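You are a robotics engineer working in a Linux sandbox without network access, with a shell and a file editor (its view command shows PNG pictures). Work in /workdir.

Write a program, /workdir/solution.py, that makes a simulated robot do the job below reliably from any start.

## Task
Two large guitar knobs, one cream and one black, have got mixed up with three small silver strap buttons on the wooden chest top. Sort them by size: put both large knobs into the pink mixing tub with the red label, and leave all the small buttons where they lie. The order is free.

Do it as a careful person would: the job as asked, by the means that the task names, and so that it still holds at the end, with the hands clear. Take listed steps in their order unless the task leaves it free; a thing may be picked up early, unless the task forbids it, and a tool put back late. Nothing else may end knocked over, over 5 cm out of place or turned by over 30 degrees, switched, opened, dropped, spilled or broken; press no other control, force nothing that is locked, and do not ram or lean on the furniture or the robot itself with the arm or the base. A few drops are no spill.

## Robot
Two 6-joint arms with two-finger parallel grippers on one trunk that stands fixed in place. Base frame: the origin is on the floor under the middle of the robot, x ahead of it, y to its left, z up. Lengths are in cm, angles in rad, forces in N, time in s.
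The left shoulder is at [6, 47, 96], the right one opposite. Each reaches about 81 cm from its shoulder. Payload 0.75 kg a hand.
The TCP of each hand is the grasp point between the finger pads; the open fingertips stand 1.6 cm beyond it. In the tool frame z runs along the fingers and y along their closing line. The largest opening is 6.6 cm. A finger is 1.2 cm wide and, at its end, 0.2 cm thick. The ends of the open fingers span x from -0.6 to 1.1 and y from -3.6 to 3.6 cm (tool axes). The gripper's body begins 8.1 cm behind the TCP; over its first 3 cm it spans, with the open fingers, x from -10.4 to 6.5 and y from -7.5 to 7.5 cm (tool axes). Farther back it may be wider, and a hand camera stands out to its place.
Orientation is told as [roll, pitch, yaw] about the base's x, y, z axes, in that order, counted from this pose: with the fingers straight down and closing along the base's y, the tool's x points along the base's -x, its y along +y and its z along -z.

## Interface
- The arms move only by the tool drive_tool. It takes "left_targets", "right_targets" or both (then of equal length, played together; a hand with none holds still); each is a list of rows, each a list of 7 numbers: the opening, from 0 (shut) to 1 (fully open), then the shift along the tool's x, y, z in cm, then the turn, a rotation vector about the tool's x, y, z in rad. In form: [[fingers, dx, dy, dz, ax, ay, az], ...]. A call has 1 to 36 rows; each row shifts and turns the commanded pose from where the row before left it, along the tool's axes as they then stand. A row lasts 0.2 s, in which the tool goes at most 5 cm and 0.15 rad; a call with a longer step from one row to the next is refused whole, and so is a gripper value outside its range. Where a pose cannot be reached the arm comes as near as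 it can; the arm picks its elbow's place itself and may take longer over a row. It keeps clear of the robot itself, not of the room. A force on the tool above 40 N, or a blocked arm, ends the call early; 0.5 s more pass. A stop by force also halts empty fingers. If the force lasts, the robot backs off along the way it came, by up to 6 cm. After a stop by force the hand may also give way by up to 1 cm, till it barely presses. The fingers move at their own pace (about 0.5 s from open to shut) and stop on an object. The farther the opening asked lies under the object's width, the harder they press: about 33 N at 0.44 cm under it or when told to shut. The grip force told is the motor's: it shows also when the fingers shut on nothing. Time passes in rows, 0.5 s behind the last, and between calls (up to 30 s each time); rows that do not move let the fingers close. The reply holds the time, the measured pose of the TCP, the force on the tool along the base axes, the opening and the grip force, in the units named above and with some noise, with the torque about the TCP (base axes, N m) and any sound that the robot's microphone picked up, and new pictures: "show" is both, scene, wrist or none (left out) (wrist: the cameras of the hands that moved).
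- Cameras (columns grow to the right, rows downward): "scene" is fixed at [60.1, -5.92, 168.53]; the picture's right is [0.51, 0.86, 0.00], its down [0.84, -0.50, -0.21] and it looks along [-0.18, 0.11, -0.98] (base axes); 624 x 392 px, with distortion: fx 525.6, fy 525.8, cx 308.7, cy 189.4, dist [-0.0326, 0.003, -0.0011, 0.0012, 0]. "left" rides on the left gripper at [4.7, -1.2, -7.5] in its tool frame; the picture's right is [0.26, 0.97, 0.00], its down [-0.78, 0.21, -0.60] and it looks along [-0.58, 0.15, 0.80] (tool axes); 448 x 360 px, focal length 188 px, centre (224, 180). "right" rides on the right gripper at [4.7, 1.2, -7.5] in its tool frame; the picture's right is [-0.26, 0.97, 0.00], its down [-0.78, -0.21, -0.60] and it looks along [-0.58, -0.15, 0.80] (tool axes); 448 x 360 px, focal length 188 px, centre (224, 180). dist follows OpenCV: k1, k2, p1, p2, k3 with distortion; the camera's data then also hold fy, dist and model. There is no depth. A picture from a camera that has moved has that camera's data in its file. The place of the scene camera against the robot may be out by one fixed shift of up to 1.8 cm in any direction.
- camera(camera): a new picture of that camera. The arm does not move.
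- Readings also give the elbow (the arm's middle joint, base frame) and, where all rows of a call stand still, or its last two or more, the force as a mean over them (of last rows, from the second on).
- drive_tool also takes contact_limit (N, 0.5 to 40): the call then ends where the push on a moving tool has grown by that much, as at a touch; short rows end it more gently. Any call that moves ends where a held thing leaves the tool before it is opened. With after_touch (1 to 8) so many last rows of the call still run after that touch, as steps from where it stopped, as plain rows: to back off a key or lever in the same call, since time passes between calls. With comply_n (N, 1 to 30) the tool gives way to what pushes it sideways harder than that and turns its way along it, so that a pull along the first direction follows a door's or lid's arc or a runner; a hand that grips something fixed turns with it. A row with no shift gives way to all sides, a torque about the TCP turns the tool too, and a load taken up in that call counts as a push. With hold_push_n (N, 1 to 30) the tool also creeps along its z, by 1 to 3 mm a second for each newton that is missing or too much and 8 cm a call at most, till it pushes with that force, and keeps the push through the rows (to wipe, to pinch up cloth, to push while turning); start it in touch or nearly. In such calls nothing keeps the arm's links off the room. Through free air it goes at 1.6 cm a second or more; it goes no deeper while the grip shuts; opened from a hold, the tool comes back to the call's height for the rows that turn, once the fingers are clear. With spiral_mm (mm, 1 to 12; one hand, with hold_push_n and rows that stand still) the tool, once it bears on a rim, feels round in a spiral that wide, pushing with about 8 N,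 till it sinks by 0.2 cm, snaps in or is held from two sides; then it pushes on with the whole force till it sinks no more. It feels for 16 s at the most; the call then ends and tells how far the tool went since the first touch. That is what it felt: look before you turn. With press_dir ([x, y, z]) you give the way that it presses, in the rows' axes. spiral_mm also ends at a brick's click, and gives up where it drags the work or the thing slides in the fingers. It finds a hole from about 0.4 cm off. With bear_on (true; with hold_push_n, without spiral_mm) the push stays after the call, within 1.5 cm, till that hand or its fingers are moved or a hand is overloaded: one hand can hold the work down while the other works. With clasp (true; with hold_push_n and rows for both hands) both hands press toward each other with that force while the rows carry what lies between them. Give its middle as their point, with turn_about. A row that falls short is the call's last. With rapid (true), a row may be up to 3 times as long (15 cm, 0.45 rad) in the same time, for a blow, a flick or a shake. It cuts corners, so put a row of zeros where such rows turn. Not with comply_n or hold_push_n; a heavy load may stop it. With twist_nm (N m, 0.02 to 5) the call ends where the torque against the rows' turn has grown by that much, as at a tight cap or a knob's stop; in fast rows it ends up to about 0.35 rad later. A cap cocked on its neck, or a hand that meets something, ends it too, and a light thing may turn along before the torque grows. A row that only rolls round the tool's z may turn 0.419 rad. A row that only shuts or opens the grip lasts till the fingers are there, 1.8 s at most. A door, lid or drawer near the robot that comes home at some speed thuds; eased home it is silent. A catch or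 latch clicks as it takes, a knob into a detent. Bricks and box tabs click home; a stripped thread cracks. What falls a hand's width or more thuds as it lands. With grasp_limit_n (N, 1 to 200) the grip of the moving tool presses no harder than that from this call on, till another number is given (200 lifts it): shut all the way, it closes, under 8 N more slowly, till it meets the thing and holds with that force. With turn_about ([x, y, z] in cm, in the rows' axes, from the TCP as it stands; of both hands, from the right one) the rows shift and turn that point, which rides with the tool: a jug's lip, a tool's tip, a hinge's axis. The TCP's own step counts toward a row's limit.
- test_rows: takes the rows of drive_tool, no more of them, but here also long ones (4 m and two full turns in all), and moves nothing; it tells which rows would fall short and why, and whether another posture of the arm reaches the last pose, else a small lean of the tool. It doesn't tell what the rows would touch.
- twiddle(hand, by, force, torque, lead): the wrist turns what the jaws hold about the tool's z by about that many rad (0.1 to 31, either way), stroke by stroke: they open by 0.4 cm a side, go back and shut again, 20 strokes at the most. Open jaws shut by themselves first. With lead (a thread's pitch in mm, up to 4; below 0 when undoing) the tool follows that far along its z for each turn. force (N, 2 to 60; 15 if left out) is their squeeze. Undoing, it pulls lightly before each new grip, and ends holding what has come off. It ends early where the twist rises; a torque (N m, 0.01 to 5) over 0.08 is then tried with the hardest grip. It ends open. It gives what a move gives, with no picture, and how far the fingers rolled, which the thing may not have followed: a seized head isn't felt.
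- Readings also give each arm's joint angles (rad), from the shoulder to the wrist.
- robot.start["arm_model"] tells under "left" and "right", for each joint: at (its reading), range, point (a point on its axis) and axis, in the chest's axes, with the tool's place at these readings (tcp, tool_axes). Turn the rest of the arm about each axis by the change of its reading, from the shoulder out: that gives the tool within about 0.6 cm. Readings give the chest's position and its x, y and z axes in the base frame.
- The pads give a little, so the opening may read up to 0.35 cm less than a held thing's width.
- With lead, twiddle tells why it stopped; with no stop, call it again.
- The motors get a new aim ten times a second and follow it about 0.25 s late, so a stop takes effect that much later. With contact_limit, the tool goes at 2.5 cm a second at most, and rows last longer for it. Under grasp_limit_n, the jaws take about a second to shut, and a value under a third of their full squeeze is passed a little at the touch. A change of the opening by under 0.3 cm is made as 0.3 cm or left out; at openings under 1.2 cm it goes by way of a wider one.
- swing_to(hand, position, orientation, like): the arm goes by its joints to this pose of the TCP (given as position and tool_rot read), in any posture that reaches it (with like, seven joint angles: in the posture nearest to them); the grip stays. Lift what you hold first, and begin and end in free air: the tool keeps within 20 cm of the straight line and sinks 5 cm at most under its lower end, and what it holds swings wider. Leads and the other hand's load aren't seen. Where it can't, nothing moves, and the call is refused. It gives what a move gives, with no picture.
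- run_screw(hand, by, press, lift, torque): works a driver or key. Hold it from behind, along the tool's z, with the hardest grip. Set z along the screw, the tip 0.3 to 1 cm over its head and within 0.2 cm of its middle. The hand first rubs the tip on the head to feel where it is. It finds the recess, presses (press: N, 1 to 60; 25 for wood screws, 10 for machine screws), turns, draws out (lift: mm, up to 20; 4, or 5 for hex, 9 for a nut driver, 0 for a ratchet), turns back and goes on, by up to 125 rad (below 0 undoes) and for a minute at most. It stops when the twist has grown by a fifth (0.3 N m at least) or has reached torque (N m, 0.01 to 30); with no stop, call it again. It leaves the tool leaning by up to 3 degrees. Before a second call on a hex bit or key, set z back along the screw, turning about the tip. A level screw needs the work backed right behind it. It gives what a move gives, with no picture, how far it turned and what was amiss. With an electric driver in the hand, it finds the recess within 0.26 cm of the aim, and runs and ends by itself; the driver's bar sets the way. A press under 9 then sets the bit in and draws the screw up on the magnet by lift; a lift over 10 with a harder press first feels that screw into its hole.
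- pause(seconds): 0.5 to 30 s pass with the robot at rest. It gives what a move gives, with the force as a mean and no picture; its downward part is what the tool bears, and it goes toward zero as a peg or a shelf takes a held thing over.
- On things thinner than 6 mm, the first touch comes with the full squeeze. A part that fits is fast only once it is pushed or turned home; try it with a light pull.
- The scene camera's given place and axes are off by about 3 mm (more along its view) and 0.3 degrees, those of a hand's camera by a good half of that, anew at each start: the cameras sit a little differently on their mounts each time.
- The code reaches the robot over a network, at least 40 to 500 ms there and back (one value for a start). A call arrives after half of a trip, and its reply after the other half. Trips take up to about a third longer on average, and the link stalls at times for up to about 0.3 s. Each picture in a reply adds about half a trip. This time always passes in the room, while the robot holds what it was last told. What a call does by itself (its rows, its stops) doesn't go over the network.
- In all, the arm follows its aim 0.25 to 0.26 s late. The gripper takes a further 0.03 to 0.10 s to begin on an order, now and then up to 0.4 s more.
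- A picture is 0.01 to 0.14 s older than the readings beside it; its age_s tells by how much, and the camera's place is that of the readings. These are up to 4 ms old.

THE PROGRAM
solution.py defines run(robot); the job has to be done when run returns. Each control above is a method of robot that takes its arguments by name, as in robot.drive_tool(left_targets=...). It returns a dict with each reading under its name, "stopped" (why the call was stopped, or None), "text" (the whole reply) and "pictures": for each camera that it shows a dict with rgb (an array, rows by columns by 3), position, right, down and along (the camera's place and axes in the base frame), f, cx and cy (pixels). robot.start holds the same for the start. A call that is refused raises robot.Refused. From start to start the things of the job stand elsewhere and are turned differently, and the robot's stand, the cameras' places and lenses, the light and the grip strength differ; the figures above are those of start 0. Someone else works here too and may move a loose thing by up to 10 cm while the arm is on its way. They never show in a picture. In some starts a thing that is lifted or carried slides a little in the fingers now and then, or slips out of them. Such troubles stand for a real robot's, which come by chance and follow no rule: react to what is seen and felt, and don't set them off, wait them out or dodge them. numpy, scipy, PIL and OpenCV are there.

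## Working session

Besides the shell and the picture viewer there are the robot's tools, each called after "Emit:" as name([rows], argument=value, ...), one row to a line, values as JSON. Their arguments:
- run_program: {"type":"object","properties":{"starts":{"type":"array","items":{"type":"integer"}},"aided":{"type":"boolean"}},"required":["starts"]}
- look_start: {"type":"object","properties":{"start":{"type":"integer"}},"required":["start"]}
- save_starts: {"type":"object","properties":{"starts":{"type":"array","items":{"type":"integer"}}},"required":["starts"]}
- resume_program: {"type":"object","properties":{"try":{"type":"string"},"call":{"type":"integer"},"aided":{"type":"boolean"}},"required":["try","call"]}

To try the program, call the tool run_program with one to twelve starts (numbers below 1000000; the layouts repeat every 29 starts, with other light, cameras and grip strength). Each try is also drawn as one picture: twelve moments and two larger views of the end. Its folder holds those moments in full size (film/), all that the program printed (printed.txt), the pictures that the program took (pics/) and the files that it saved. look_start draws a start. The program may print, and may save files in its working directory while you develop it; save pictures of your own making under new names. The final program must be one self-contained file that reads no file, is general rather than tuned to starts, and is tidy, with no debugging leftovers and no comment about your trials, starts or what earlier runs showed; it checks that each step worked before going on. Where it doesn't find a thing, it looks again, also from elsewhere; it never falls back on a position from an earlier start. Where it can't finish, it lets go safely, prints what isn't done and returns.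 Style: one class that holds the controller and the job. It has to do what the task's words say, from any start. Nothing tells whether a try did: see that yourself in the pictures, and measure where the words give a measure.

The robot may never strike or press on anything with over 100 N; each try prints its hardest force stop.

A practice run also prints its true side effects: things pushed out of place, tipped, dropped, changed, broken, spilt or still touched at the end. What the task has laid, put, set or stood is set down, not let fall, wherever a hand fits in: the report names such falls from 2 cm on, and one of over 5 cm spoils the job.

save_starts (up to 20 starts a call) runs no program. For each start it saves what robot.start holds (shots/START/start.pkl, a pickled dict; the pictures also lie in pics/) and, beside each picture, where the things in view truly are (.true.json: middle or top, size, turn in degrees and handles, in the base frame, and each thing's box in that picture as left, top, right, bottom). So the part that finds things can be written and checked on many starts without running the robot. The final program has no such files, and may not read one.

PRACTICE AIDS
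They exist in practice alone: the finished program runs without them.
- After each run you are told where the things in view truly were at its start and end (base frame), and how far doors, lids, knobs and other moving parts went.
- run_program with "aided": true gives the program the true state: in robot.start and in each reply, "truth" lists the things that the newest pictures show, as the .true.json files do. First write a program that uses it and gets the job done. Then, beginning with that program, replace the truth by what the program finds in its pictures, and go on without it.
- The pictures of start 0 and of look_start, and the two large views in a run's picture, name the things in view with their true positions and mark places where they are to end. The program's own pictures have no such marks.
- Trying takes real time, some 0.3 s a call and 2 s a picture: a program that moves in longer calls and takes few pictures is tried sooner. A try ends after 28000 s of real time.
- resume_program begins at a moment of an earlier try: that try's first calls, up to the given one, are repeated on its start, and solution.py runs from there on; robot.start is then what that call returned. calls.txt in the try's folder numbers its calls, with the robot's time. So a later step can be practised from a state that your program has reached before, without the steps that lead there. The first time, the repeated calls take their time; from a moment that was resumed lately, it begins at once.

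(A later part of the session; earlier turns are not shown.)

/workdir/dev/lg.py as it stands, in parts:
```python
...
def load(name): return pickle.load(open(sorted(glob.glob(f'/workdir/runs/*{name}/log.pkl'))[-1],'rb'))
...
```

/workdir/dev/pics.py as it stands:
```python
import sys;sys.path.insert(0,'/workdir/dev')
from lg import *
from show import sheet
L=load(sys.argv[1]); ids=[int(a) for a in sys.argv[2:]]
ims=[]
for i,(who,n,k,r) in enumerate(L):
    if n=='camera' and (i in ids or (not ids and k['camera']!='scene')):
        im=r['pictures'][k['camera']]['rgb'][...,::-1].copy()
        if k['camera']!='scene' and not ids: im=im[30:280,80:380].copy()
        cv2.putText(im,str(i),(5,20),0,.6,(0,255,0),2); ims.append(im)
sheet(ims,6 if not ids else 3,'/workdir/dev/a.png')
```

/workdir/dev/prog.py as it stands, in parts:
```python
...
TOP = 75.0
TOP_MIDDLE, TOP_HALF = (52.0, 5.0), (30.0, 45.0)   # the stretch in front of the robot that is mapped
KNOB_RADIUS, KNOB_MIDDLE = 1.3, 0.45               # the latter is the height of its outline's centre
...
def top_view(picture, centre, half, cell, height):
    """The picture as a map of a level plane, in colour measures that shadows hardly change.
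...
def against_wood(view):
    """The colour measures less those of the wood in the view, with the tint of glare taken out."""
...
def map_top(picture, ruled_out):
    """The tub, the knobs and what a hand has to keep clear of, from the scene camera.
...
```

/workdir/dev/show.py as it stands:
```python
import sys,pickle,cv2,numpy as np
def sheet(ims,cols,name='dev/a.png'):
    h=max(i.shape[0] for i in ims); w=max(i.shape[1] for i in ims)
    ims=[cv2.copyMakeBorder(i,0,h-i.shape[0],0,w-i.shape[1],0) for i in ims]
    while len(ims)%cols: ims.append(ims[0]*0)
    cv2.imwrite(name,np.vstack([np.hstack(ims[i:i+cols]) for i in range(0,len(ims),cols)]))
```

```bash
cd /workdir; python3 dev/lg.py 016_start123 | cut -c1-170 | head -150
```

```text
1 3.0 attempt/next_step/survey/park/reach/follow l 11 cmd [-1.8 17.7 -6.5] tip [ 37.07  42.1  102.72] D33.5 [-0.02  0.96 -0.67] F [13 -2  5] w 6.61 0.1
2 6.9 attempt/next_step/survey/park/reach/follow r 14 cmd [ -8.3 -33.6  -6.3] tip [ 36.96 -42.01 102.53] D33.2 [0.02 0.95 1.06] F [10  3  6] w 6.61 0.1
3 attempt/next_step/survey/picture scene 
4 14.9 attempt/next_step_knob/pick/approach/reach/follow l 20 cmd [ 23.5  -5.6 -13.4] tip [53.04 20.93 91.67] D49.2 [-0.1   0.93 -2.83] F [-16   8  -2] w 4.51 0.0
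5 16.4 attempt/next_step_knob/pick/approach/sight_knob/look l 1 cmd [0. 0. 0.] tip [53.12 20.85 91.68] D49.3 [-0.09  0.93 -2.83] F [-15   8  -3] w 4.51 0.1
6 attempt/next_step_knob/pick/approach/sight_knob/look/picture left 
7 attempt/next_step_knob/pick/approach/check_tub/picture scene 
8 19.8 attempt/next_step_knob/pick/approach/reach/follow l 4 cmd [ 1.9 -3.2 -9.3] tip [55.11 17.81 82.4 ] D50.8 [-0.11  0.8  -2.84] F [-16   8   2] w 4.51 0.0
9 21.3 attempt/next_step_knob/pick/approach/sight_knob/look l 1 cmd [0. 0. 0.] tip [55.21 17.73 82.34] D50.9 [-0.11  0.8  -2.84] F [-14   8   3] w 4.51 0.1
10 attempt/next_step_knob/pick/approach/sight_knob/look/picture left 
11 attempt/next_step_knob/pick/approach/check_tub/picture scene 
12 24.5 attempt/next_step_knob/pick/approach/reach/follow l 3 cmd [ 1.1 -1.2 -4.2] tip [56.17 16.55 78.08] D51.9 [-0.11  0.75 -2.85] F [-16   9   4] w 4.51 0.1
13 26.0 attempt/next_step_knob/pick/approach/sight_knob/look l 1 cmd [0. 0. 0.] tip [56.28 16.44 78.1 ] D52.0 [-0.11  0.75 -2.85] F [-15  10   4] w 4.51 0.0
14 attempt/next_step_knob/pick/approach/sight_knob/look/picture left 
15 28.0 attempt/next_step_knob/pick/reach/follow l 1 cmd [ 0.3 -0.2 -0.6] tip [56.48 16.22 77.59] D52.3 [-0.11  0.75 -2.85] F [-17  10   4] w 4.51 0.0
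16 31.4 attempt/next_step_knob/pick/touch_down/bear_down l 12 cmd [0. 0. 0.] tip [56.67 16.14 75.04] D52.3 [-0.11  0.7  -2.85] F [-17   9  12] w 4.48 0.2
17 33.4 attempt/next_step_knob/pick/touch_down/bear_down l 5 cmd [0. 0. 0.] tip [56.7  16.12 75.04] D52.3 [-0.11  0.7  -2.85] F [-14   9  10] w 4.51 0.1
18 34.9 attempt/next_step_knob/pick/sight_knob/look l 1 cmd [0. 0. 0.] tip [56.71 16.1  75.04] D52.4 [-0.11  0.7  -2.85] F [-13   8   9] w 4.51 0.1
19 attempt/next_step_knob/pick/sight_knob/look/picture left 
20 41.0 attempt/next_step_knob/pick/bear_down l 8 cmd [0. 0. 0.] tip [57.02 16.19 75.06] D52.4 [-0.12  0.69 -2.84] F [-12   9   9] w 2.48 7.8
21 43.0 attempt/next_step_knob/pick/lift/follow l 5 cmd [-0.7  0.7  6.5] tip [55.42 16.82 78.56] D51.6 [-0.12  0.78 -2.85] F [ 18 -11  -8] w 2.48 6.0
22 47.7 attempt/next_step_knob/put_in_tub/carry/follow l 15 cmd [ -6.5 -15.2  11.5] tip [51.74 -1.21 92.66] D55.7 [-0.18  0.81 -2.79] F [-18  18  -3] w 2.48 5.3
23 49.2 attempt/next_step_knob/put_in_tub/enter_tub/sight_tub/look l 1 cmd [0. 0. 0.] tip [51.78 -1.25 92.63] D55.8 [-0.18  0.81 -2.79] F [-17  18  -3] w 2.48 5.5
24 attempt/next_step_knob/put_in_tub/enter_tub/sight_tub/look/picture left 
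25 51.7 attempt/next_step_knob/put_in_tub/enter_tub/reach/follow l 4 cmd [ 0.6 -2.  -5.4] tip [52.32 -3.18 87.17] D56.5 [-0.18  0.74 -2.8 ] F [-17  19   2] w 2.48 5.6
26 53.3 attempt/next_step_knob/put_in_tub/enter_tub/sight_tub/look l 1 cmd [0. 0. 0.] tip [52.35 -3.23 87.2 ] D56.6 [-0.18  0.74 -2.8 ] F [-14  15   2] w 2.48 5.2
27 attempt/next_step_knob/put_in_tub/enter_tub/sight_tub/look/picture left 
28 55.5 attempt/next_step_knob/put_in_tub/enter_tub/reach/follow l 2 cmd [-0.   0.1 -1.6] tip [52.52 -3.38 86.15] D56.4 [-0.19  0.7  -2.79] F [ 3 -3  5] w 2.48 5.0
29 57.0 attempt/next_step_knob/put_in_tub/enter_tub/sight_tub/look l 1 cmd [0. 0. 0.] tip [52.5  -3.35 85.98] D56.4 [-0.18  0.7  -2.79] F [ 3 -3  5] w 2.48 5.5
30 attempt/next_step_knob/put_in_tub/enter_tub/sight_tub/look/picture left 
31 59.8 attempt/next_step_knob/put_in_tub/open_fingers l 2 cmd [0. 0. 0.] tip [52.42 -3.36 85.92] D56.4 [-0.19  0.71 -2.79] F [-8  7 -1] w 3.18 0.0 heard: thud
32 61.4 attempt/next_step_knob/put_in_tub/rise/follow l 3 cmd [ 0.2 -0.1  4.6] tip [52.06 -3.06 87.17] D57.0 [-0.17  0.81 -2.82] F [-1  1 -8] w 3.18 0.0
33 62.8 attempt/next_step_knob/put_in_tub/rise/lift/follow l 2 cmd [-1.   1.6  3.1] tip [51.15 -1.69 90.64] D55.9 [-0.17  0.81 -2.82] F [ 19 -21  -1] w 3.18 0.0
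34 64.0 attempt/next_step_knob/put_in_tub/inspect_tub/reach/follow l 1 cmd [ 0.5 -0.6  0. ] tip [51.42 -2.2  92.13] D56.3 [-0.19  0.83 -2.82] F [-13  11  -4] w 6.58 0.0
35 65.5 attempt/next_step_knob/put_in_tub/inspect_tub/look l 1 cmd [0. 0. 0.] tip [51.45 -2.21 92.23] D56.3 [-0.19  0.83 -2.81] F [-12  11  -3] w 6.58 0.0
36 attempt/next_step_knob/put_in_tub/inspect_tub/look/picture left 
37 67.9 attempt/next_step_knob/put_in_tub/inspect_tub/reach/follow l 3 cmd [ 0.2 -0.1  4.4] tip [51.71 -2.38 97.35] D58.0 [-0.17  1.   -2.84] F [-20  19  -6] w 6.58 0.0
38 69.5 attempt/next_step_knob/put_in_tub/inspect_tub/look l 1 cmd [0. 0. 0.] tip [51.73 -2.39 97.45] D58.0 [-0.17  0.99 -2.84] F [-19  19  -5] w 6.58 0.2
39 attempt/next_step_knob/put_in_tub/inspect_tub/look/picture left 
40 73.8 attempt/next_step/survey/park/reach/follow l 12 cmd [-25.6  36.8  11.3] tip [ 37.26  41.95 102.86] D33.6 [-0.01  0.96 -2.71] F [12 -4  3] w 6.58 0.0
41 attempt/next_step/survey/picture scene 
42 82.6 attempt/next_step_knob/pick/approach/reach/follow l 26 cmd [ 15.1  -6.1 -13.4] tip [52.45 51.85 91.42] D55.0 [-0.37  1.75 -0.83] F [-22  -7  -3] w 4.48 0.0
43 84.0 attempt/next_step_knob/pick/approach/sight_knob/look l 1 cmd [0. 0. 0.] tip [52.47 51.89 91.45] D55.1 [-0.38  1.75 -0.83] F [-22  -6  -3] w 4.48 0.1
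44 attempt/next_step_knob/pick/approach/sight_knob/look/picture left 
45 attempt/next_step_knob/pick/approach/check_tub/picture scene 
46 87.7 attempt/next_step_knob/pick/approach/reach/follow l 6 cmd [-1.9 -4.7 -9. ] tip [50.76 47.48 82.8 ] D50.7 [-0.4   1.43 -0.77] F [4 1 5] w 4.48 0.0
47 89.3 attempt/next_step_knob/pick/approach/sight_knob/look l 1 cmd [0. 0. 0.] tip [50.73 47.46 82.76] D50.7 [-0.4   1.43 -0.77] F [0 1 5] w 4.48 0.1
48 attempt/next_step_knob/pick/approach/sight_knob/look/picture left 
49 attempt/next_step_knob/pick/approach/check_tub/picture scene 
50 92.7 attempt/next_step_knob/pick/approach/reach/follow l 4 cmd [-1.  -3.2 -4.6] tip [49.8  44.31 78.27] D48.9 [-0.44  1.28 -0.76] F [3 1 6] w 4.48 0.1
51 94.2 attempt/next_step_knob/pick/approach/sight_knob/look l 1 cmd [0. 0. 0.] tip [49.72 44.28 78.15] D48.8 [-0.44  1.28 -0.76] F [3 2 4] w 4.48 0.2
52 attempt/next_step_knob/pick/approach/sight_knob/look/picture left 
53 96.2 attempt/next_step_knob/pick/reach/follow l 1 cmd [-0.3 -0.7 -0.7] tip [49.51 43.64 77.66] D48.5 [-0.44  1.26 -0.76] F [2 0 6] w 4.48 0.0
54 99.5 attempt/next_step_knob/pick/touch_down/bear_down l 12 cmd [0. 0. 0.] tip [49.29 43.57 75.11] D48.4 [-0.45  1.21 -0.74] F [-5  0  7] w 4.48 0.1
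55 101.6 attempt/next_step_knob/pick/touch_down/bear_down l 5 cmd [0. 0. 0.] tip [49.32 43.57 75.1 ] D48.4 [-0.45  1.21 -0.74] F [-2  1 11] w 4.51 1.1
56 103.1 attempt/next_step_knob/pick/sight_knob/look l 1 cmd [0. 0. 0.] tip [49.31 43.57 75.1 ] D48.4 [-0.45  1.21 -0.74] F [-2  2 11] w 4.51 1.7
57 attempt/next_step_knob/pick/sight_knob/look/picture left 
58 105.0 attempt/next_step_knob/pick/leave_top/follow l 1 cmd [ 0.  -0.   0.8] tip [49.28 43.58 75.11] D48.4 [-0.45  1.21 -0.74] F [4 2 0] w 4.48 0.1
59 106.5 attempt/next_step_knob/pick/leave_top/open_fingers l 2 cmd [0. 0. 0.] tip [49.24 43.57 75.11] D48.4 [-0.45  1.22 -0.74] F [3 1 0] w 4.48 0.0
60 108.3 attempt/next_step_knob/pick/leave_top/lift/follow l 4 cmd [0.8 1.2 5.4] tip [48.93 44.48 78.9 ] D49.0 [-0.43  1.34 -0.78] F [-1  0 -9] w 4.48 0.1
61 110.0 attempt/next_step_knob/pick/sight_knob/look l 1 cmd [0. 0. 0.] tip [48.95 44.52 78.98] D49.0 [-0.43  1.34 -0.78] F [ 1 -1 -9] w 4.48 0.1
62 attempt/next_step_knob/pick/sight_knob/look/picture left 
63 113.5 attempt/next_step/survey/park/rise/lift/follow l 8 cmd [ 3.1  5.7 11.4] tip [52.46 50.23 91.09] D54.9 [-0.39  1.74 -0.85] F [-8 -2 -5] w 4.48 0.0
64 116.9 attempt/next_step/survey/park/reach/follow l 12 cmd [-20.5  -6.2   1.1] tip [ 37.1   42.24 103.28] D33.7 [ 0.02  0.97 -0.87] F [12  0  5] w 4.48 0.1
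65 attempt/next_step/survey/picture scene 
66 124.7 attempt/next_step_knob/pick/approach/reach/follow l 21 cmd [ 19.1 -20.2 -10.2] tip [43.28 15.02 91.52] D45.1 [-0.14  0.87 -2.66] F [-11  10  -2] w 4.48 0.2
67 126.2 attempt/next_step_knob/pick/approach/sight_knob/look l 1 cmd [0. 0. 0.] tip [43.31 14.96 91.53] D45.1 [-0.15  0.87 -2.66] F [-11  10  -2] w 4.48 0.0
68 attempt/next_step_knob/pick/approach/sight_knob/look/picture left 
69 attempt/next_step_knob/pick/approach/check_tub/picture scene 
70 129.5 attempt/next_step_knob/pick/approach/reach/follow l 4 cmd [ 1.6 -3.7 -9.1] tip [44.94 11.24 82.39] D46.6 [-0.18  0.71 -2.66] F [-12  11   2] w 4.48 0.0
71 131.0 attempt/next_step_knob/pick/approach/sight_knob/look l 1 cmd [0. 0. 0.] tip [44.99 11.16 82.36] D46.7 [-0.18  0.71 -2.66] F [-11  10   4] w 4.48 0.1
72 attempt/next_step_knob/pick/approach/sight_knob/look/picture left 
73 attempt/next_step_knob/pick/approach/check_tub/picture scene 
74 134.2 attempt/next_step_knob/pick/approach/reach/follow l 3 cmd [ 0.7 -1.3 -4.2] tip [45.64  9.83 78.16] D47.7 [-0.19  0.64 -2.66] F [-12  11   4] w 4.48 0.1
75 135.7 attempt/next_step_knob/pick/approach/sight_knob/look l 1 cmd [0. 0. 0.] tip [45.69  9.78 78.14] D47.7 [-0.19  0.64 -2.66] F [-11   9   4] w 4.48 0.0
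76 attempt/next_step_knob/pick/approach/sight_knob/look/picture left 
77 137.7 attempt/next_step_knob/pick/reach/follow l 1 cmd [ 0.2 -0.4 -0.6] tip [45.88  9.43 77.59] D48.1 [-0.18  0.64 -2.66] F [-12  11   4] w 4.48 0.1
78 141.1 attempt/next_step_knob/pick/touch_down/bear_down l 12 cmd [0. 0. 0.] tip [46.14  9.27 74.97] D48.2 [-0.2   0.58 -2.65] F [-16  16  11] w 4.44 0.0
79 143.1 attempt/next_step_knob/pick/touch_down/bear_down l 5 cmd [0. 0. 0.] tip [46.16  9.24 74.97] D48.2 [-0.2   0.58 -2.65] F [-13  12   9] w 4.44 0.0
80 144.6 attempt/next_step_knob/pick/sight_knob/look l 1 cmd [0. 0. 0.] tip [46.17  9.22 74.97] D48.3 [-0.2   0.58 -2.65] F [-11  12   8] w 4.44 0.1
81 attempt/next_step_knob/pick/sight_knob/look/picture left 
82 150.2 attempt/next_step_knob/pick/bear_down l 8 cmd [0. 0. 0.] tip [46.43  9.13 74.98] D48.4 [-0.2   0.58 -2.65] F [-8 10 10] w 2.42 8.1
83 152.3 attempt/next_step_knob/pick/lift/follow l 5 cmd [-0.4  1.   6.6] tip [45.08 10.27 78.85] D47.5 [-0.19  0.68 -2.66] F [ 13 -12  -8] w 2.45 6.4
84 156.2 attempt/next_step_knob/put_in_tub/carry/follow l 12 cmd [ 5.2 -9.7 12. ] tip [51.85 -1.12 92.52] D55.8 [-0.2   0.81 -2.79] F [-17  17  -2] w 2.45 6.0
85 157.8 attempt/next_step_knob/put_in_tub/enter_tub/sight_tub/look l 1 cmd [0. 0. 0.] tip [51.88 -1.2  92.55] D55.9 [-0.19  0.82 -2.79] F [-17  18  -2] w 2.45 5.5
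86 attempt/next_step_knob/put_in_tub/enter_tub/sight_tub/look/picture left 
87 160.4 attempt/next_step_knob/put_in_tub/enter_tub/reach/follow l 4 cmd [ 0.4 -1.9 -5.1] tip [52.28 -3.08 87.25] D56.5 [-0.19  0.75 -2.8 ] F [-18  19   0] w 2.45 6.3
88 161.9 attempt/next_step_knob/put_in_tub/enter_tub/sight_tub/look l 1 cmd [0. 0. 0.] tip [52.29 -3.12 87.26] D56.5 [-0.19  0.75 -2.8 ] F [-16  16   1] w 2.45 5.9
89 attempt/next_step_knob/put_in_tub/enter_tub/sight_tub/look/picture left 
90 164.0 attempt/next_step_knob/put_in_tub/enter_tub/reach/follow l 2 cmd [ 0.  -0.  -1.7] tip [52.6  -3.4  86.18] D56.6 [-0.2   0.72 -2.79] F [ 1 -2  6] w 2.45 5.8
91 165.2 attempt/next_step_knob/put_in_tub/enter_tub/reach/follow l 1 cmd [-0.3  0.3 -0.6] tip [52.27 -3.04 84.87] D56.1 [-0.21  0.69 -2.78] F [ 7 -6  4] w 2.45 5.6
92 166.7 attempt/next_step_knob/put_in_tub/enter_tub/sight_tub/look l 1 cmd [0. 0. 0.] tip [52.24 -3.03 84.76] D56.1 [-0.2   0.69 -2.78] F [ 6 -5  2] w 2.45 6.2
93 attempt/next_step_knob/put_in_tub/enter_tub/sight_tub/look/picture left 
94 169.4 attempt/next_step_knob/put_in_tub/open_fingers l 2 cmd [0. 0. 0.] tip [52.22 -3.06 84.79] D56.1 [-0.21  0.69 -2.78] F [ 4 -5  2] w 3.15 0.0
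95 171.0 attempt/next_step_knob/put_in_tub/rise/follow l 3 cmd [ 0.2 -0.2  5.7] tip [51.84 -2.77 87.42] D56.8 [-0.18  0.81 -2.82] F [ 0 -1 -9] w 3.15 0.1
96 172.4 attempt/next_step_knob/put_in_tub/rise/lift/follow l 2 cmd [-0.9  1.5  2.9] tip [51.06 -1.67 91.12] D55.9 [-0.18  0.83 -2.81] F [ 20 -20  -2] w 3.15 0.1
97 174.0 attempt/next_step_knob/put_in_tub/inspect_tub/reach/follow l 1 cmd [ 0.6 -0.7 -0.5] tip [51.33 -2.07 92.18] D56.2 [-0.19  0.83 -2.81] F [-13  11  -3] w 6.61 0.1
98 175.5 attempt/next_step_knob/put_in_tub/inspect_tub/look l 1 cmd [0. 0. 0.] tip [51.36 -2.08 92.23] D56.2 [-0.19  0.82 -2.81] F [-11  10  -2] w 6.61 0.1
99 attempt/next_step_knob/put_in_tub/inspect_tub/look/picture left 
100 178.1 attempt/next_step_knob/put_in_tub/inspect_tub/reach/follow l 4 cmd [ 0.3 -0.3  4.4] tip [51.71 -2.32 97.5 ] D58.1 [-0.17  1.   -2.85] F [-22  21  -5] w 6.61 0.1
101 179.6 attempt/next_step_knob/put_in_tub/inspect_tub/look l 1 cmd [0. 0. 0.] tip [51.73 -2.32 97.51] D58.1 [-0.17  1.01 -2.85] F [-21  21  -6] w 6.61 0.0
102 attempt/next_step_knob/put_in_tub/inspect_tub/look/picture left 
103 184.0 attempt/next_step/survey/park/reach/follow l 12 cmd [-25.3  37.   10.9] tip [ 37.29  41.87 102.41] D33.3 [-0.01  0.94 -2.7 ] F [13 -2  3] w 6.61 0.0
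104 attempt/next_step/survey/picture scene 
105 194.8 attempt/next_step_knob/pick/approach/reach/follow l 36 cmd [-5.3  8.  -7.4] tip [32.73 20.45 92.41] D42.9 [0.28 1.3  0.58] F [-8 12 -2] w 4.51 0.1
106 196.7 attempt/next_step_knob/pick/approach/reach/follow l 4 cmd [-1.2 -2.2 -1.3] tip [32.34 17.99 91.15] D44.7 [0.32 1.35 0.97] F [-7 14 -1] w 4.51 0.1
107 198.1 attempt/next_step_knob/pick/approach/sight_knob/look l 1 cmd [0. 0. 0.] tip [32.38 17.95 91.17] D44.8 [0.32 1.35 0.97] F [-7 13 -2] w 4.51 0.0
108 attempt/next_step_knob/pick/approach/sight_knob/look/picture left 
109 attempt/next_step_knob/pick/approach/check_tub/picture scene 
110 201.7 attempt/next_step_knob/pick/approach/reach/follow l 5 cmd [ 1.3  2.  -8.8] tip [33.69 19.55 82.82] D41.9 [0.35 1.09 0.96] F [ 1 -3  5] w 4.51 0.0
111 203.2 attempt/next_step_knob/pick/approach/sight_knob/look l 1 cmd [0. 0. 0.] tip [33.68 19.62 82.68] D41.9 [0.35 1.09 0.96] F [0 1 5] w 4.51 0.1
112 attempt/next_step_knob/pick/approach/sight_knob/look/picture left 
113 206.1 attempt/next_step/survey/park/rise/lift/follow l 6 cmd [-1.1 -2.6 10.3] tip [32.22 17.96 91.19] D45.4 [0.31 1.39 1.01] F [ 1 -1 -9] w 4.51 0.0
114 209.9 attempt/next_step/survey/park/reach/follow l 14 cmd [-9.2 24.9  1.6] tip [ 37.18  42.18 103.28] D33.7 [-0.05  0.97  1.05] F [12 -3  5] w 4.51 0.1
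115 attempt/next_step/survey/picture scene 
116 216.1 attempt/next_step_knob/pick/approach/reach/follow l 13 cmd [-14.2 -14.2 -16.6] tip [32.71 18.87 91.49] D43.5 [0.26 1.28 1.04] F [-9 12 -2] w 4.51 0.1
117 217.6 attempt/next_step_knob/pick/approach/sight_knob/look l 1 cmd [0. 0. 0.] tip [32.72 18.8  91.42] D43.6 [0.26 1.28 1.04] F [-8 12 -2] w 4.51 0.2
118 attempt/next_step_knob/pick/approach/sight_knob/look/picture left 
119 attempt/next_step_knob/pick/approach/check_tub/picture scene 
120 221.2 attempt/next_step_knob/pick/approach/reach/follow l 5 cmd [ 1.2  1.6 -9. ] tip [34.14 20.06 83.01] D41.2 [0.28 1.03 1.05] F [ 1 -2  6] w 4.51 0.1
121 222.7 attempt/next_step_knob/pick/approach/sight_knob/look l 1 cmd [0. 0. 0.] tip [34.15 20.07 82.86] D41.2 [0.28 1.03 1.05] F [ 0 -2  6] w 4.51 0.1
122 attempt/next_step_knob/pick/approach/sight_knob/look/picture left 
123 225.6 attempt/next_step/survey/park/rise/lift/follow l 6 cmd [-0.7 -1.9 10.1] tip [33.27 19.04 91.13] D44.6 [0.24 1.33 1.09] F [ 1 -1 -8] w 4.51 0.1
124 228.9 attempt/next_step/survey/park/reach/follow l 12 cmd [-8.9 23.8  3.2] tip [ 36.94  42.08 103.1 ] D33.4 [-0.06  0.96  1.14] F [12 -2  5] w 4.51 0.0
125 attempt/next_step/survey/picture scene 
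126 236.6 attempt/next_step_knob/pick/approach/reach/follow l 20 cmd [-14.6 -15.8 -21.4] tip [30.78 14.57 91.51] D48.4 [0.45 1.56 0.83] F [-7 16 -2] w 4.51 0.0
127 238.2 attempt/next_step_knob/pick/approach/sight_knob/look l 1 cmd [0. 0. 0.] tip [30.84 14.5  91.47] D48.5 [0.46 1.56 0.83] F [-5 15  0] w 4.51 0.1
128 attempt/next_step_knob/pick/approach/sight_knob/look/picture left 
129 attempt/next_step_knob/pick/approach/check_tub/picture scene 
130 241.9 attempt/next_step_knob/pick/approach/reach/follow l 6 cmd [ 2.1  4.2 -9.1] tip [33.16 18.35 82.9 ] D44.3 [0.49 1.27 0.8 ] F [ 1 -3  6] w 4.51 0.1
131 243.4 attempt/next_step_knob/pick/approach/sight_knob/look l 1 cmd [0. 0. 0.] tip [33.15 18.37 82.85] D44.3 [0.49 1.27 0.8 ] F [ 0 -2  5] w 4.51 0.1
132 attempt/next_step_knob/pick/approach/sight_knob/look/picture left 
133 246.7 attempt/next_step/survey/park/rise/lift/follow l 7 cmd [-2.1 -4.2 10. ] tip [30.8  15.1  90.98] D48.5 [0.45 1.58 0.87] F [ 1 -1 -8] w 4.51 0.1
134 251.2 attempt/next_step/survey/park/reach/follow l 17 cmd [-9.9 27.2 -3. ] tip [ 37.24  42.41 103.1 ] D33.7 [-0.07  0.97  0.93] F [13 -2  5] w 4.51 0.0
135 attempt/next_step/survey/picture scene 
136 258.1 attempt/next_step/search_knobs/search_top/views/reach/follow l 24 cmd [-15.6  -8.1 -23.2] tip [41.19  6.08 96.39] D46.8 [0.28 0.77 2.65] F [-9 13 -3] w 6.61 0.1
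137 259.7 attempt/next_step/search_knobs/search_top/views/look l 1 cmd [0. 0. 0.] tip [41.21  5.95 96.37] D46.9 [0.28 0.77 2.65] F [-9 12 -3] w 6.61 0.0
138 attempt/next_step/search_knobs/search_top/views/look/picture left 
139 261.9 attempt/next_step/search_knobs/search_top/views/reach/follow l 2 cmd [ 0.7  7.2 -0.3] tip [42.58 12.73 94.44] D43.1 [0.28 0.7  2.64] F [ 11 -13  -1] w 6.61 0.2
140 263.4 attempt/next_step/search_knobs/search_top/views/look l 1 cmd [0. 0. 0.] tip [42.58 12.85 94.4 ] D43.1 [0.28 0.7  2.64] F [ 10 -13  -2] w 6.61 0.1
141 attempt/next_step/search_knobs/search_top/views/look/picture left 
142 267.6 attempt/next_step/search_knobs/search_top/views/park/reach/follow l 11 cmd [-16.3  25.    4.8] tip [ 37.17  42.22 103.35] D33.5 [-0.04  0.96  2.67] F [11 -2  3]
143 272.7 attempt/next_step/search_knobs/search_top/views/reach/follow r 20 cmd [20.2 21.3 -2.3] tip [ 44.75 -13.26  95.76] D44.5 [0.25 0.73 2.65] F [-11  -9  -3] w 6.61 
144 274.2 attempt/next_step/search_knobs/search_top/views/look r 1 cmd [0. 0. 0.] tip [ 44.77 -13.2   95.8 ] D44.6 [0.26 0.73 2.65] F [-10  -8  -2] w 6.61 0.1
145 attempt/next_step/search_knobs/search_top/views/look/picture right 
146 276.9 attempt/next_step/search_knobs/search_top/views/reach/follow r 4 cmd [2.5 8.9 0. ] tip [47.54 -4.36 95.67] D51.9 [0.21 0.86 2.73] F [-13 -13  -3] w 6.61 0.0
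147 278.5 attempt/next_step/search_knobs/search_top/views/look r 1 cmd [0. 0. 0.] tip [47.6  -4.2  95.71] D52.0 [0.21 0.86 2.73] F [-13 -12  -2] w 6.61 0.0
148 attempt/next_step/search_knobs/search_top/views/look/picture right 
149 282.5 attempt/next_step/search_knobs/search_top/views/park/reach/follow r 11 cmd [-21.  -31.4  10.3] tip [ 37.06 -41.89 102.54] D33.1 [0.01 0.94 2.7 ] F [11  4  3] w 
150 attempt/next_step/search_knobs/picture scene 
```

```bash
cd /workdir; python3 dev/pics.py 016_start123 41 57 62 99 102 104 112 122 132; ls runs/016_start123; cat dev/t_map.py
```

```text
calls.txt
film
film.png
log.pkl
pics
printed.txt
solution.py
import sys;sys.path.insert(0,'/workdir/dev')
from lg import *
from show import sheet
def draw(pic,top):
    v=top.view; px=project(pic,np.dstack([v.xy,np.full(v.xy.shape[:2],v.height)])).astype('f')
    im=cv2.remap(pic['rgb'][...,::-1].copy(),px,None,1); im=cv2.resize(im,None,fx=2,fy=2)
    for m,c in((top.low,(255,0,0)),(top.pads,(0,255,0)),(top.tall,(0,0,255)),(top.whole,(255,255,255))):
        cv2.drawContours(im,cv2.findContours(cv2.resize(m.astype('uint8'),None,fx=2,fy=2,interpolation=0),cv2.RETR_LIST,1)[0],-1,c,1)
    for p in list(top.knobs.values())+[top.tub]:
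        cv2.circle(im,tuple(((p[:2]-v.xy[0,0])/v.cell*2)[::-1].astype(int)),3,(0,255,255),-1)
    return im
if __name__=='__main__':
    ims=[]
    for a in sys.argv[1:]:
        name,i=a.split(':'); L=load(name)
        i=[j for j,x in enumerate(L) if x[0].endswith('survey/picture')][int(i)]
        pic=L[i][3]['pictures']['scene']; top=map_top(pic,dict(cream=[],black=[])); print(top.knobs,top.tub); ims.append(draw(pic,top))
    sheet(ims,2,'/workdir/dev/a.png')
```

View /workdir/dev/a.png

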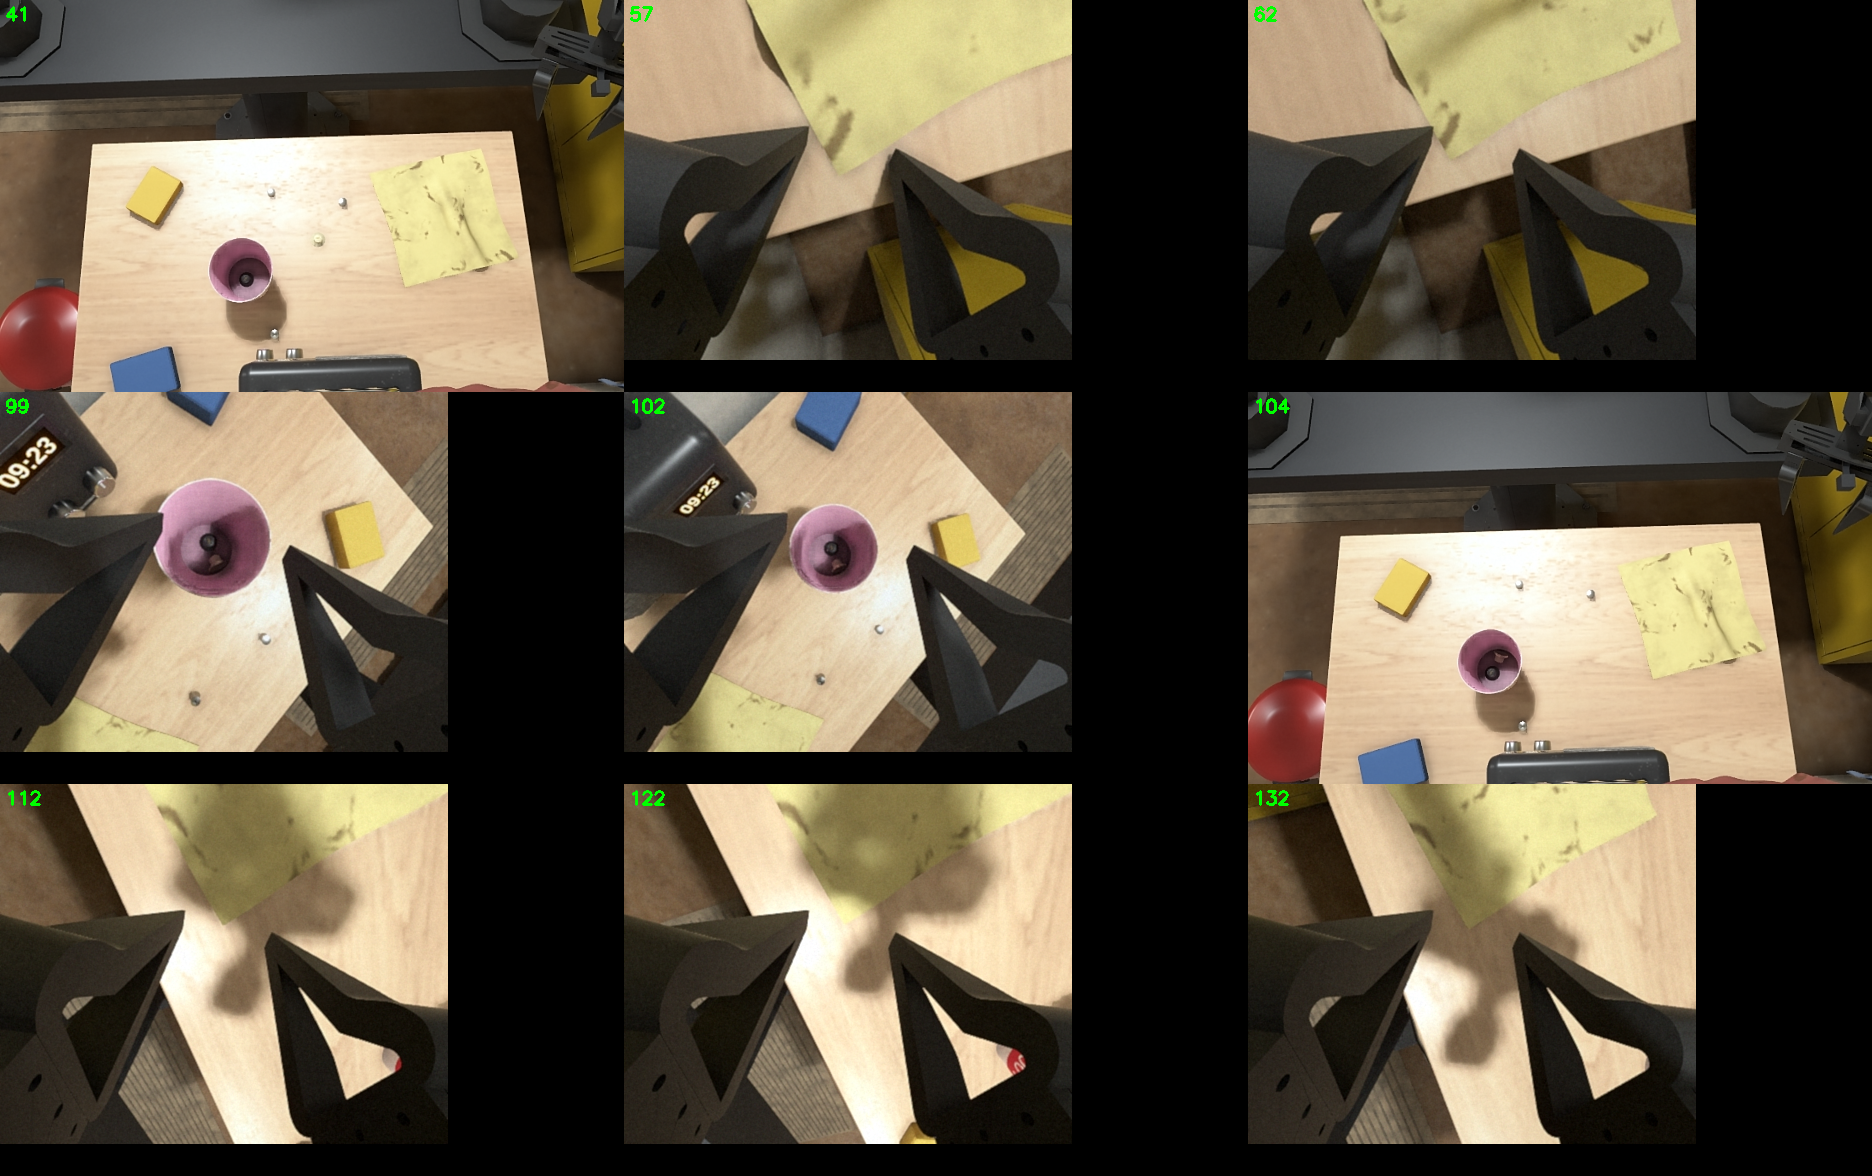

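```bash
cd /workdir; cat > dev/t_cloth.py <<'E'
import sys;sys.path.insert(0,'/workdir/dev')
from lg import *
from show import sheet
L=load('016_start123')
ims=[]
def col(a,lo,hi): return cv2.applyColorMap(np.clip((a-lo)/(hi-lo)*255,0,255).astype('uint8'),cv2.COLORMAP_JET)
for i in (41,104):
    pic=L[i][3]['pictures']['scene']
    v=top_view(pic,TOP_MIDDLE,TOP_HALF,0.2,TOP+KNOB_MIDDLE); l,w,g=against_wood(v)
    top=map_top(pic,dict(cream=[],black=[])); print(top.knobs)
    ims+= [cv2.resize(col(g,-0.05,0.2),None,fx=2,fy=2,interpolation=0), cv2.resize(col(w,-0.3,0.3),None,fx=2,fy=2,interpolation=0)]
sheet(ims,2,'/workdir/dev/a.png')
E
python3 dev/t_cloth.py; cat dev/show.py; ls dev; cat dev/cal.py
```

```text
{'cream': array([49.16296296, 44.68888889, 75.45      ])}
{'cream': array([34.55854922, 21.56476684, 75.45      ])}
import sys,pickle,cv2,numpy as np
def sheet(ims,cols,name='dev/a.png'):
    h=max(i.shape[0] for i in ims); w=max(i.shape[1] for i in ims)
    ims=[cv2.copyMakeBorder(i,0,h-i.shape[0],0,w-i.shape[1],0) for i in ims]
    while len(ims)%cols: ims.append(ims[0]*0)
    cv2.imwrite(name,np.vstack([np.hstack(ims[i:i+cols]) for i in range(0,len(ims),cols)]))
a.png
base.py
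cal.py
cover.pkl
cstat.py
ex.py
exp1.py
exp2.py
exp3.py
geo.py
gmap.py
jumps.py
kin.py
lg.py
lifts.py
m0.png
m1.png
m2.png
mk.sh
mkdata.py
mktub.py
ml.png
mont.py
mr.png
p1.py
pics.py
prog.py
prog_v1.py
prog_v2.py
show.py
t_all.py
t_cal.py
t_clip.py
t_cloth.py
t_cover.py
t_crop.py
t_dbg.py
t_dist.py
t_drop.py
t_file.py
t_foot.py
t_foot2.py
t_g.py
t_hand.py
t_map.py
t_mask.py
t_near.py
t_pan.py
t_paste.py
t_plan.py
t_scene.py
t_sil.py
t_stat.py
t_tmp.py
t_tub.py
t_tub2.py
t_tub3.py
t_tub4.py
t_x.py
t_x2.py
t_x3.py
tab.py
tab2.py
tail.py
tubmove.py
import sys;sys.path.insert(0,'/workdir/dev')
from lg import *
def raw(L,i):
    who,n,k,r=L[i]; h=k['camera']; pic=dict(r['pictures'][h])
    pr=next(x[3] for x in L[i::-1] if x[1]!='camera'); tip,ax=pose(pr,h); w=pr[h+'_gripper_width']
    return pic,tip,ax,w,tip+finger_sections(w)@ax.T
def errors(L,h):
    E=[];n=0
    for i,x in enumerate(L):
        if x[1]=='camera' and x[2]['camera']==h:
            pic,tip,ax,w,F=raw(L,i)
            if w>4 and tip[2]>TOP+2:
                n+=1; e=mount_error(pic,F)
                if e is not None: E.append(e@ax)
    return np.array(E),n
def cal(L,i,e,margin=3):
    pic,tip,ax,w,F=raw(L,i); pic['position']=pic['position']+ax@e; pic['free']=past_fingers(pic,F,margin); return pic,tip,ax,w
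if __name__=='__main__':
  G=[]
  for f in sorted(sum([glob.glob(f'/workdir/runs/{a}_*/log.pkl') for a in sys.argv[1:]],[])):
    L=pickle.load(open(f,'rb')); name=f.split('/')[-2]; o=name; M={}
    for h in HANDS:
        E,n=errors(L,h)
        if n: M[h]=np.median(E,0); o+=f' {h[0]} {len(E)}/{n} {M[h].round(2)} sd{E.std(0).max():.2f}'
    print(o)
    for i,(who,n,k,r) in enumerate(L):
        if n=='drive_tool' and who.endswith('pick/bear_down/drive') or (n=='drive_tool' and 'trial' in who and 'hold_push_n' in k and list(k.values())[0][0][0]==0 and L[i-1][1]=='camera'):
            h='right' if 'right_targets' in k else 'left'; row=[]
            for e in (np.zeros(3),M[h]):
                pic,tip,ax,w=cal(L,i-1,e); table=tip[2]-.55*abs(ax[2,0])-2.25*abs(ax[2,1])
                c=[find_knob_near(pic,kind,np.append(tip[:2],table+.45)) for kind in KNOBS]; pl,a=min(c,key=lambda c:c[1])
                if pl is None: break
                d=ax[:,0]*[1,1,0]; row.append((pl-tip)@d/np.linalg.norm(d))
            else: G.append((*row,np.degrees(np.arcsin(ax[2,0])),r[h+'_gripper_width'],int(name[:3]),int(name[9:])))
  np.save('/workdir/data/grips.npy',G); print(len(G))
```

View /workdir/dev/a.png

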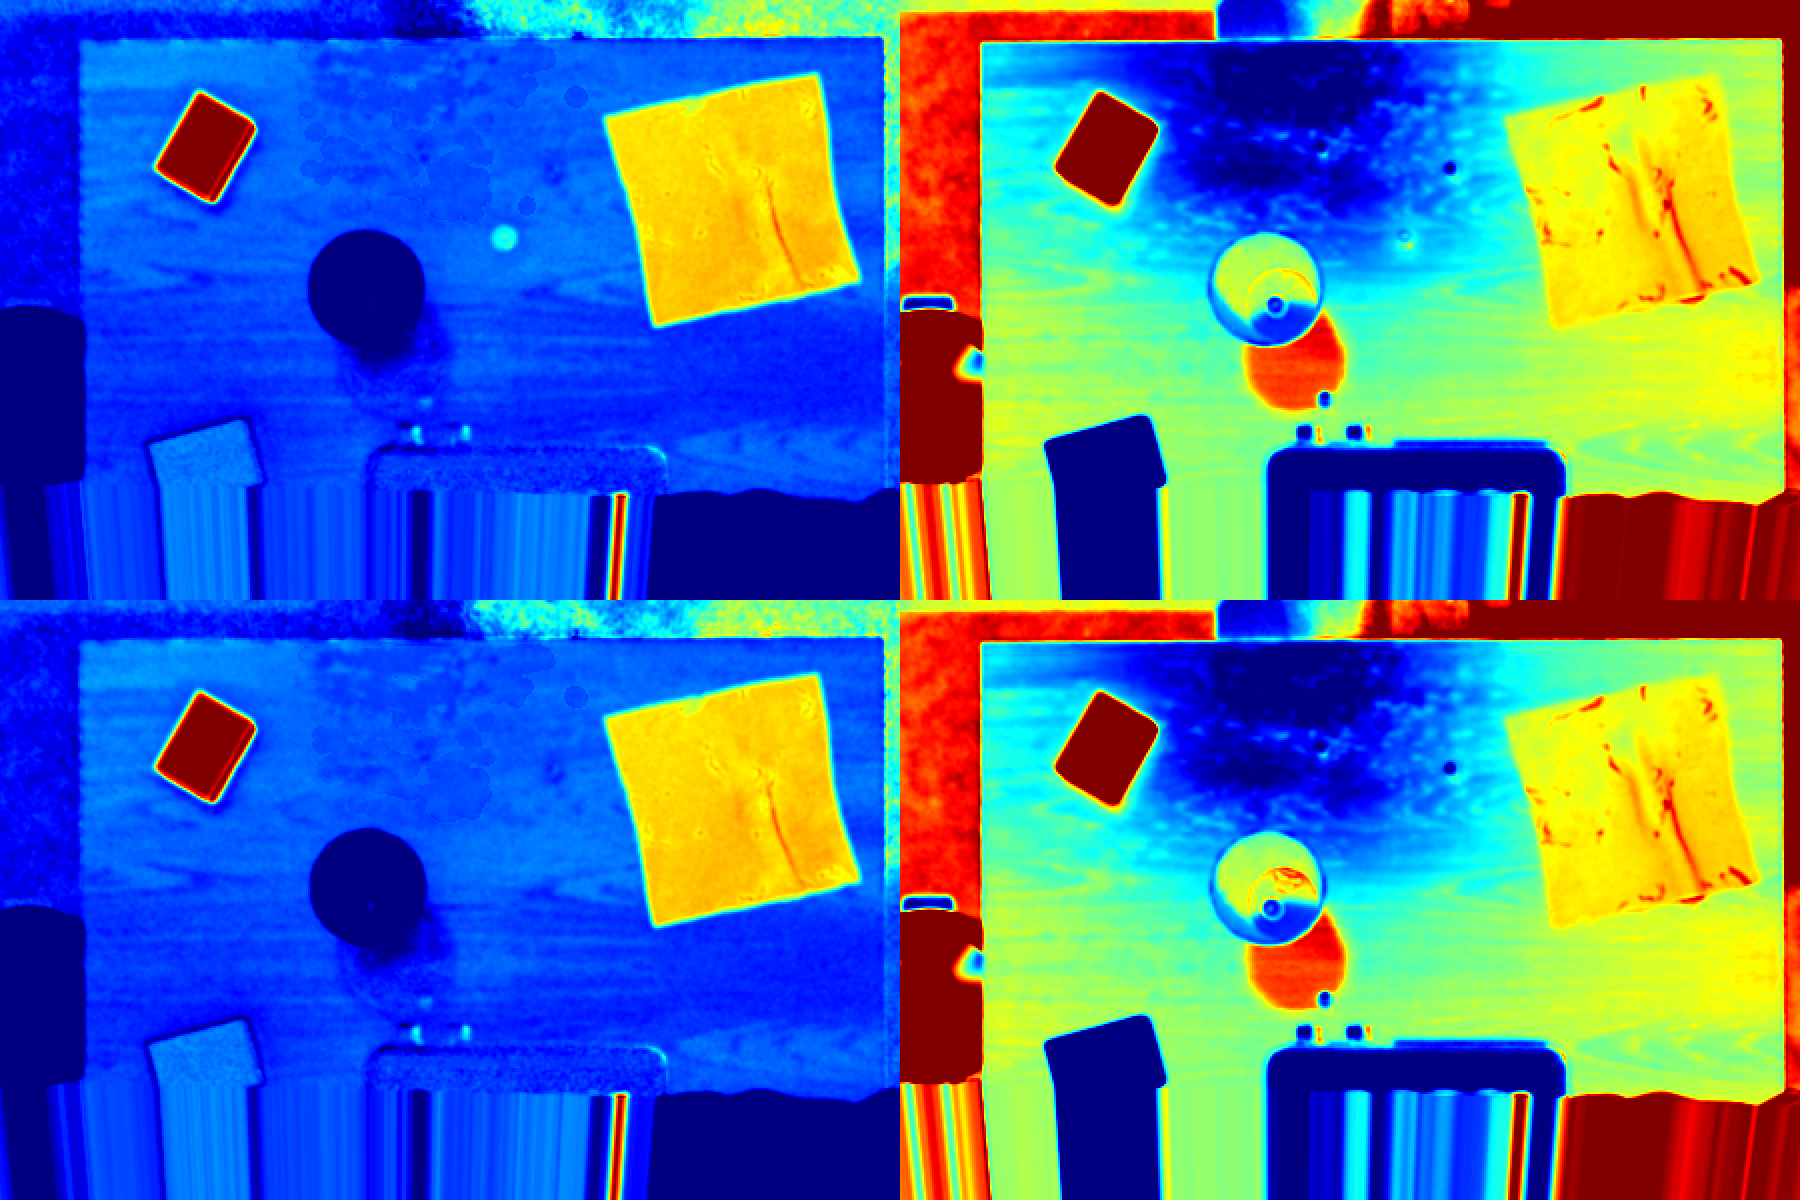

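Emit:
save_starts(starts=[40,41,42,43,44,45,46,47,48,49,50,51,52,53,54,55,56,57,58,59])

```text
shots/40: start.pkl, pics/000_scene.true.json, pics/000_right.true.json, pics/000_left.true.json
shots/41: start.pkl, pics/000_scene.true.json, pics/000_right.true.json, pics/000_left.true.json
shots/42: start.pkl, pics/000_scene.true.json, pics/000_right.true.json, pics/000_left.true.json
shots/43: start.pkl, pics/000_scene.true.json, pics/000_right.true.json, pics/000_left.true.json
shots/44: start.pkl, pics/000_scene.true.json, pics/000_right.true.json, pics/000_left.true.json
shots/45: start.pkl, pics/000_scene.true.json, pics/000_right.true.json, pics/000_left.true.json
shots/46: start.pkl, pics/000_scene.true.json, pics/000_right.true.json, pics/000_left.true.json
shots/47: start.pkl, pics/000_scene.true.json, pics/000_right.true.json, pics/000_left.true.json
shots/48: start.pkl, pics/000_scene.true.json, pics/000_right.true.json, pics/000_left.true.json
shots/49: start.pkl, pics/000_scene.true.json, pics/000_right.true.json, pics/000_left.true.json
shots/50: start.pkl, pics/000_scene.true.json, pics/000_right.true.json, pics/000_left.true.json
shots/51: start.pkl, pics/000_scene.true.json, pics/000_right.true.json, pics/000_left.true.json
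shots/52: start.pkl, pics/000_scene.true.json, pics/000_right.true.json, pics/000_left.true.json
shots/53: start.pkl, pics/000_scene.true.json, pics/000_right.true.json, pics/000_left.true.json
shots/54: start.pkl, pics/000_scene.true.json, pics/000_right.true.json, pics/000_left.true.json
shots/55: start.pkl, pics/000_scene.true.json, pics/000_right.true.json, pics/000_left.true.json
shots/56: start.pkl, pics/000_scene.true.json, pics/000_right.true.json, pics/000_left.true.json
shots/57: start.pkl, pics/000_scene.true.json, pics/000_right.true.json, pics/000_left.true.json
shots/58: start.pkl, pics/000_scene.true.json, pics/000_right.true.json, pics/000_left.true.json
shots/59: start.pkl, pics/000_scene.true.json, pics/000_right.true.json, pics/000_left.true.json
```

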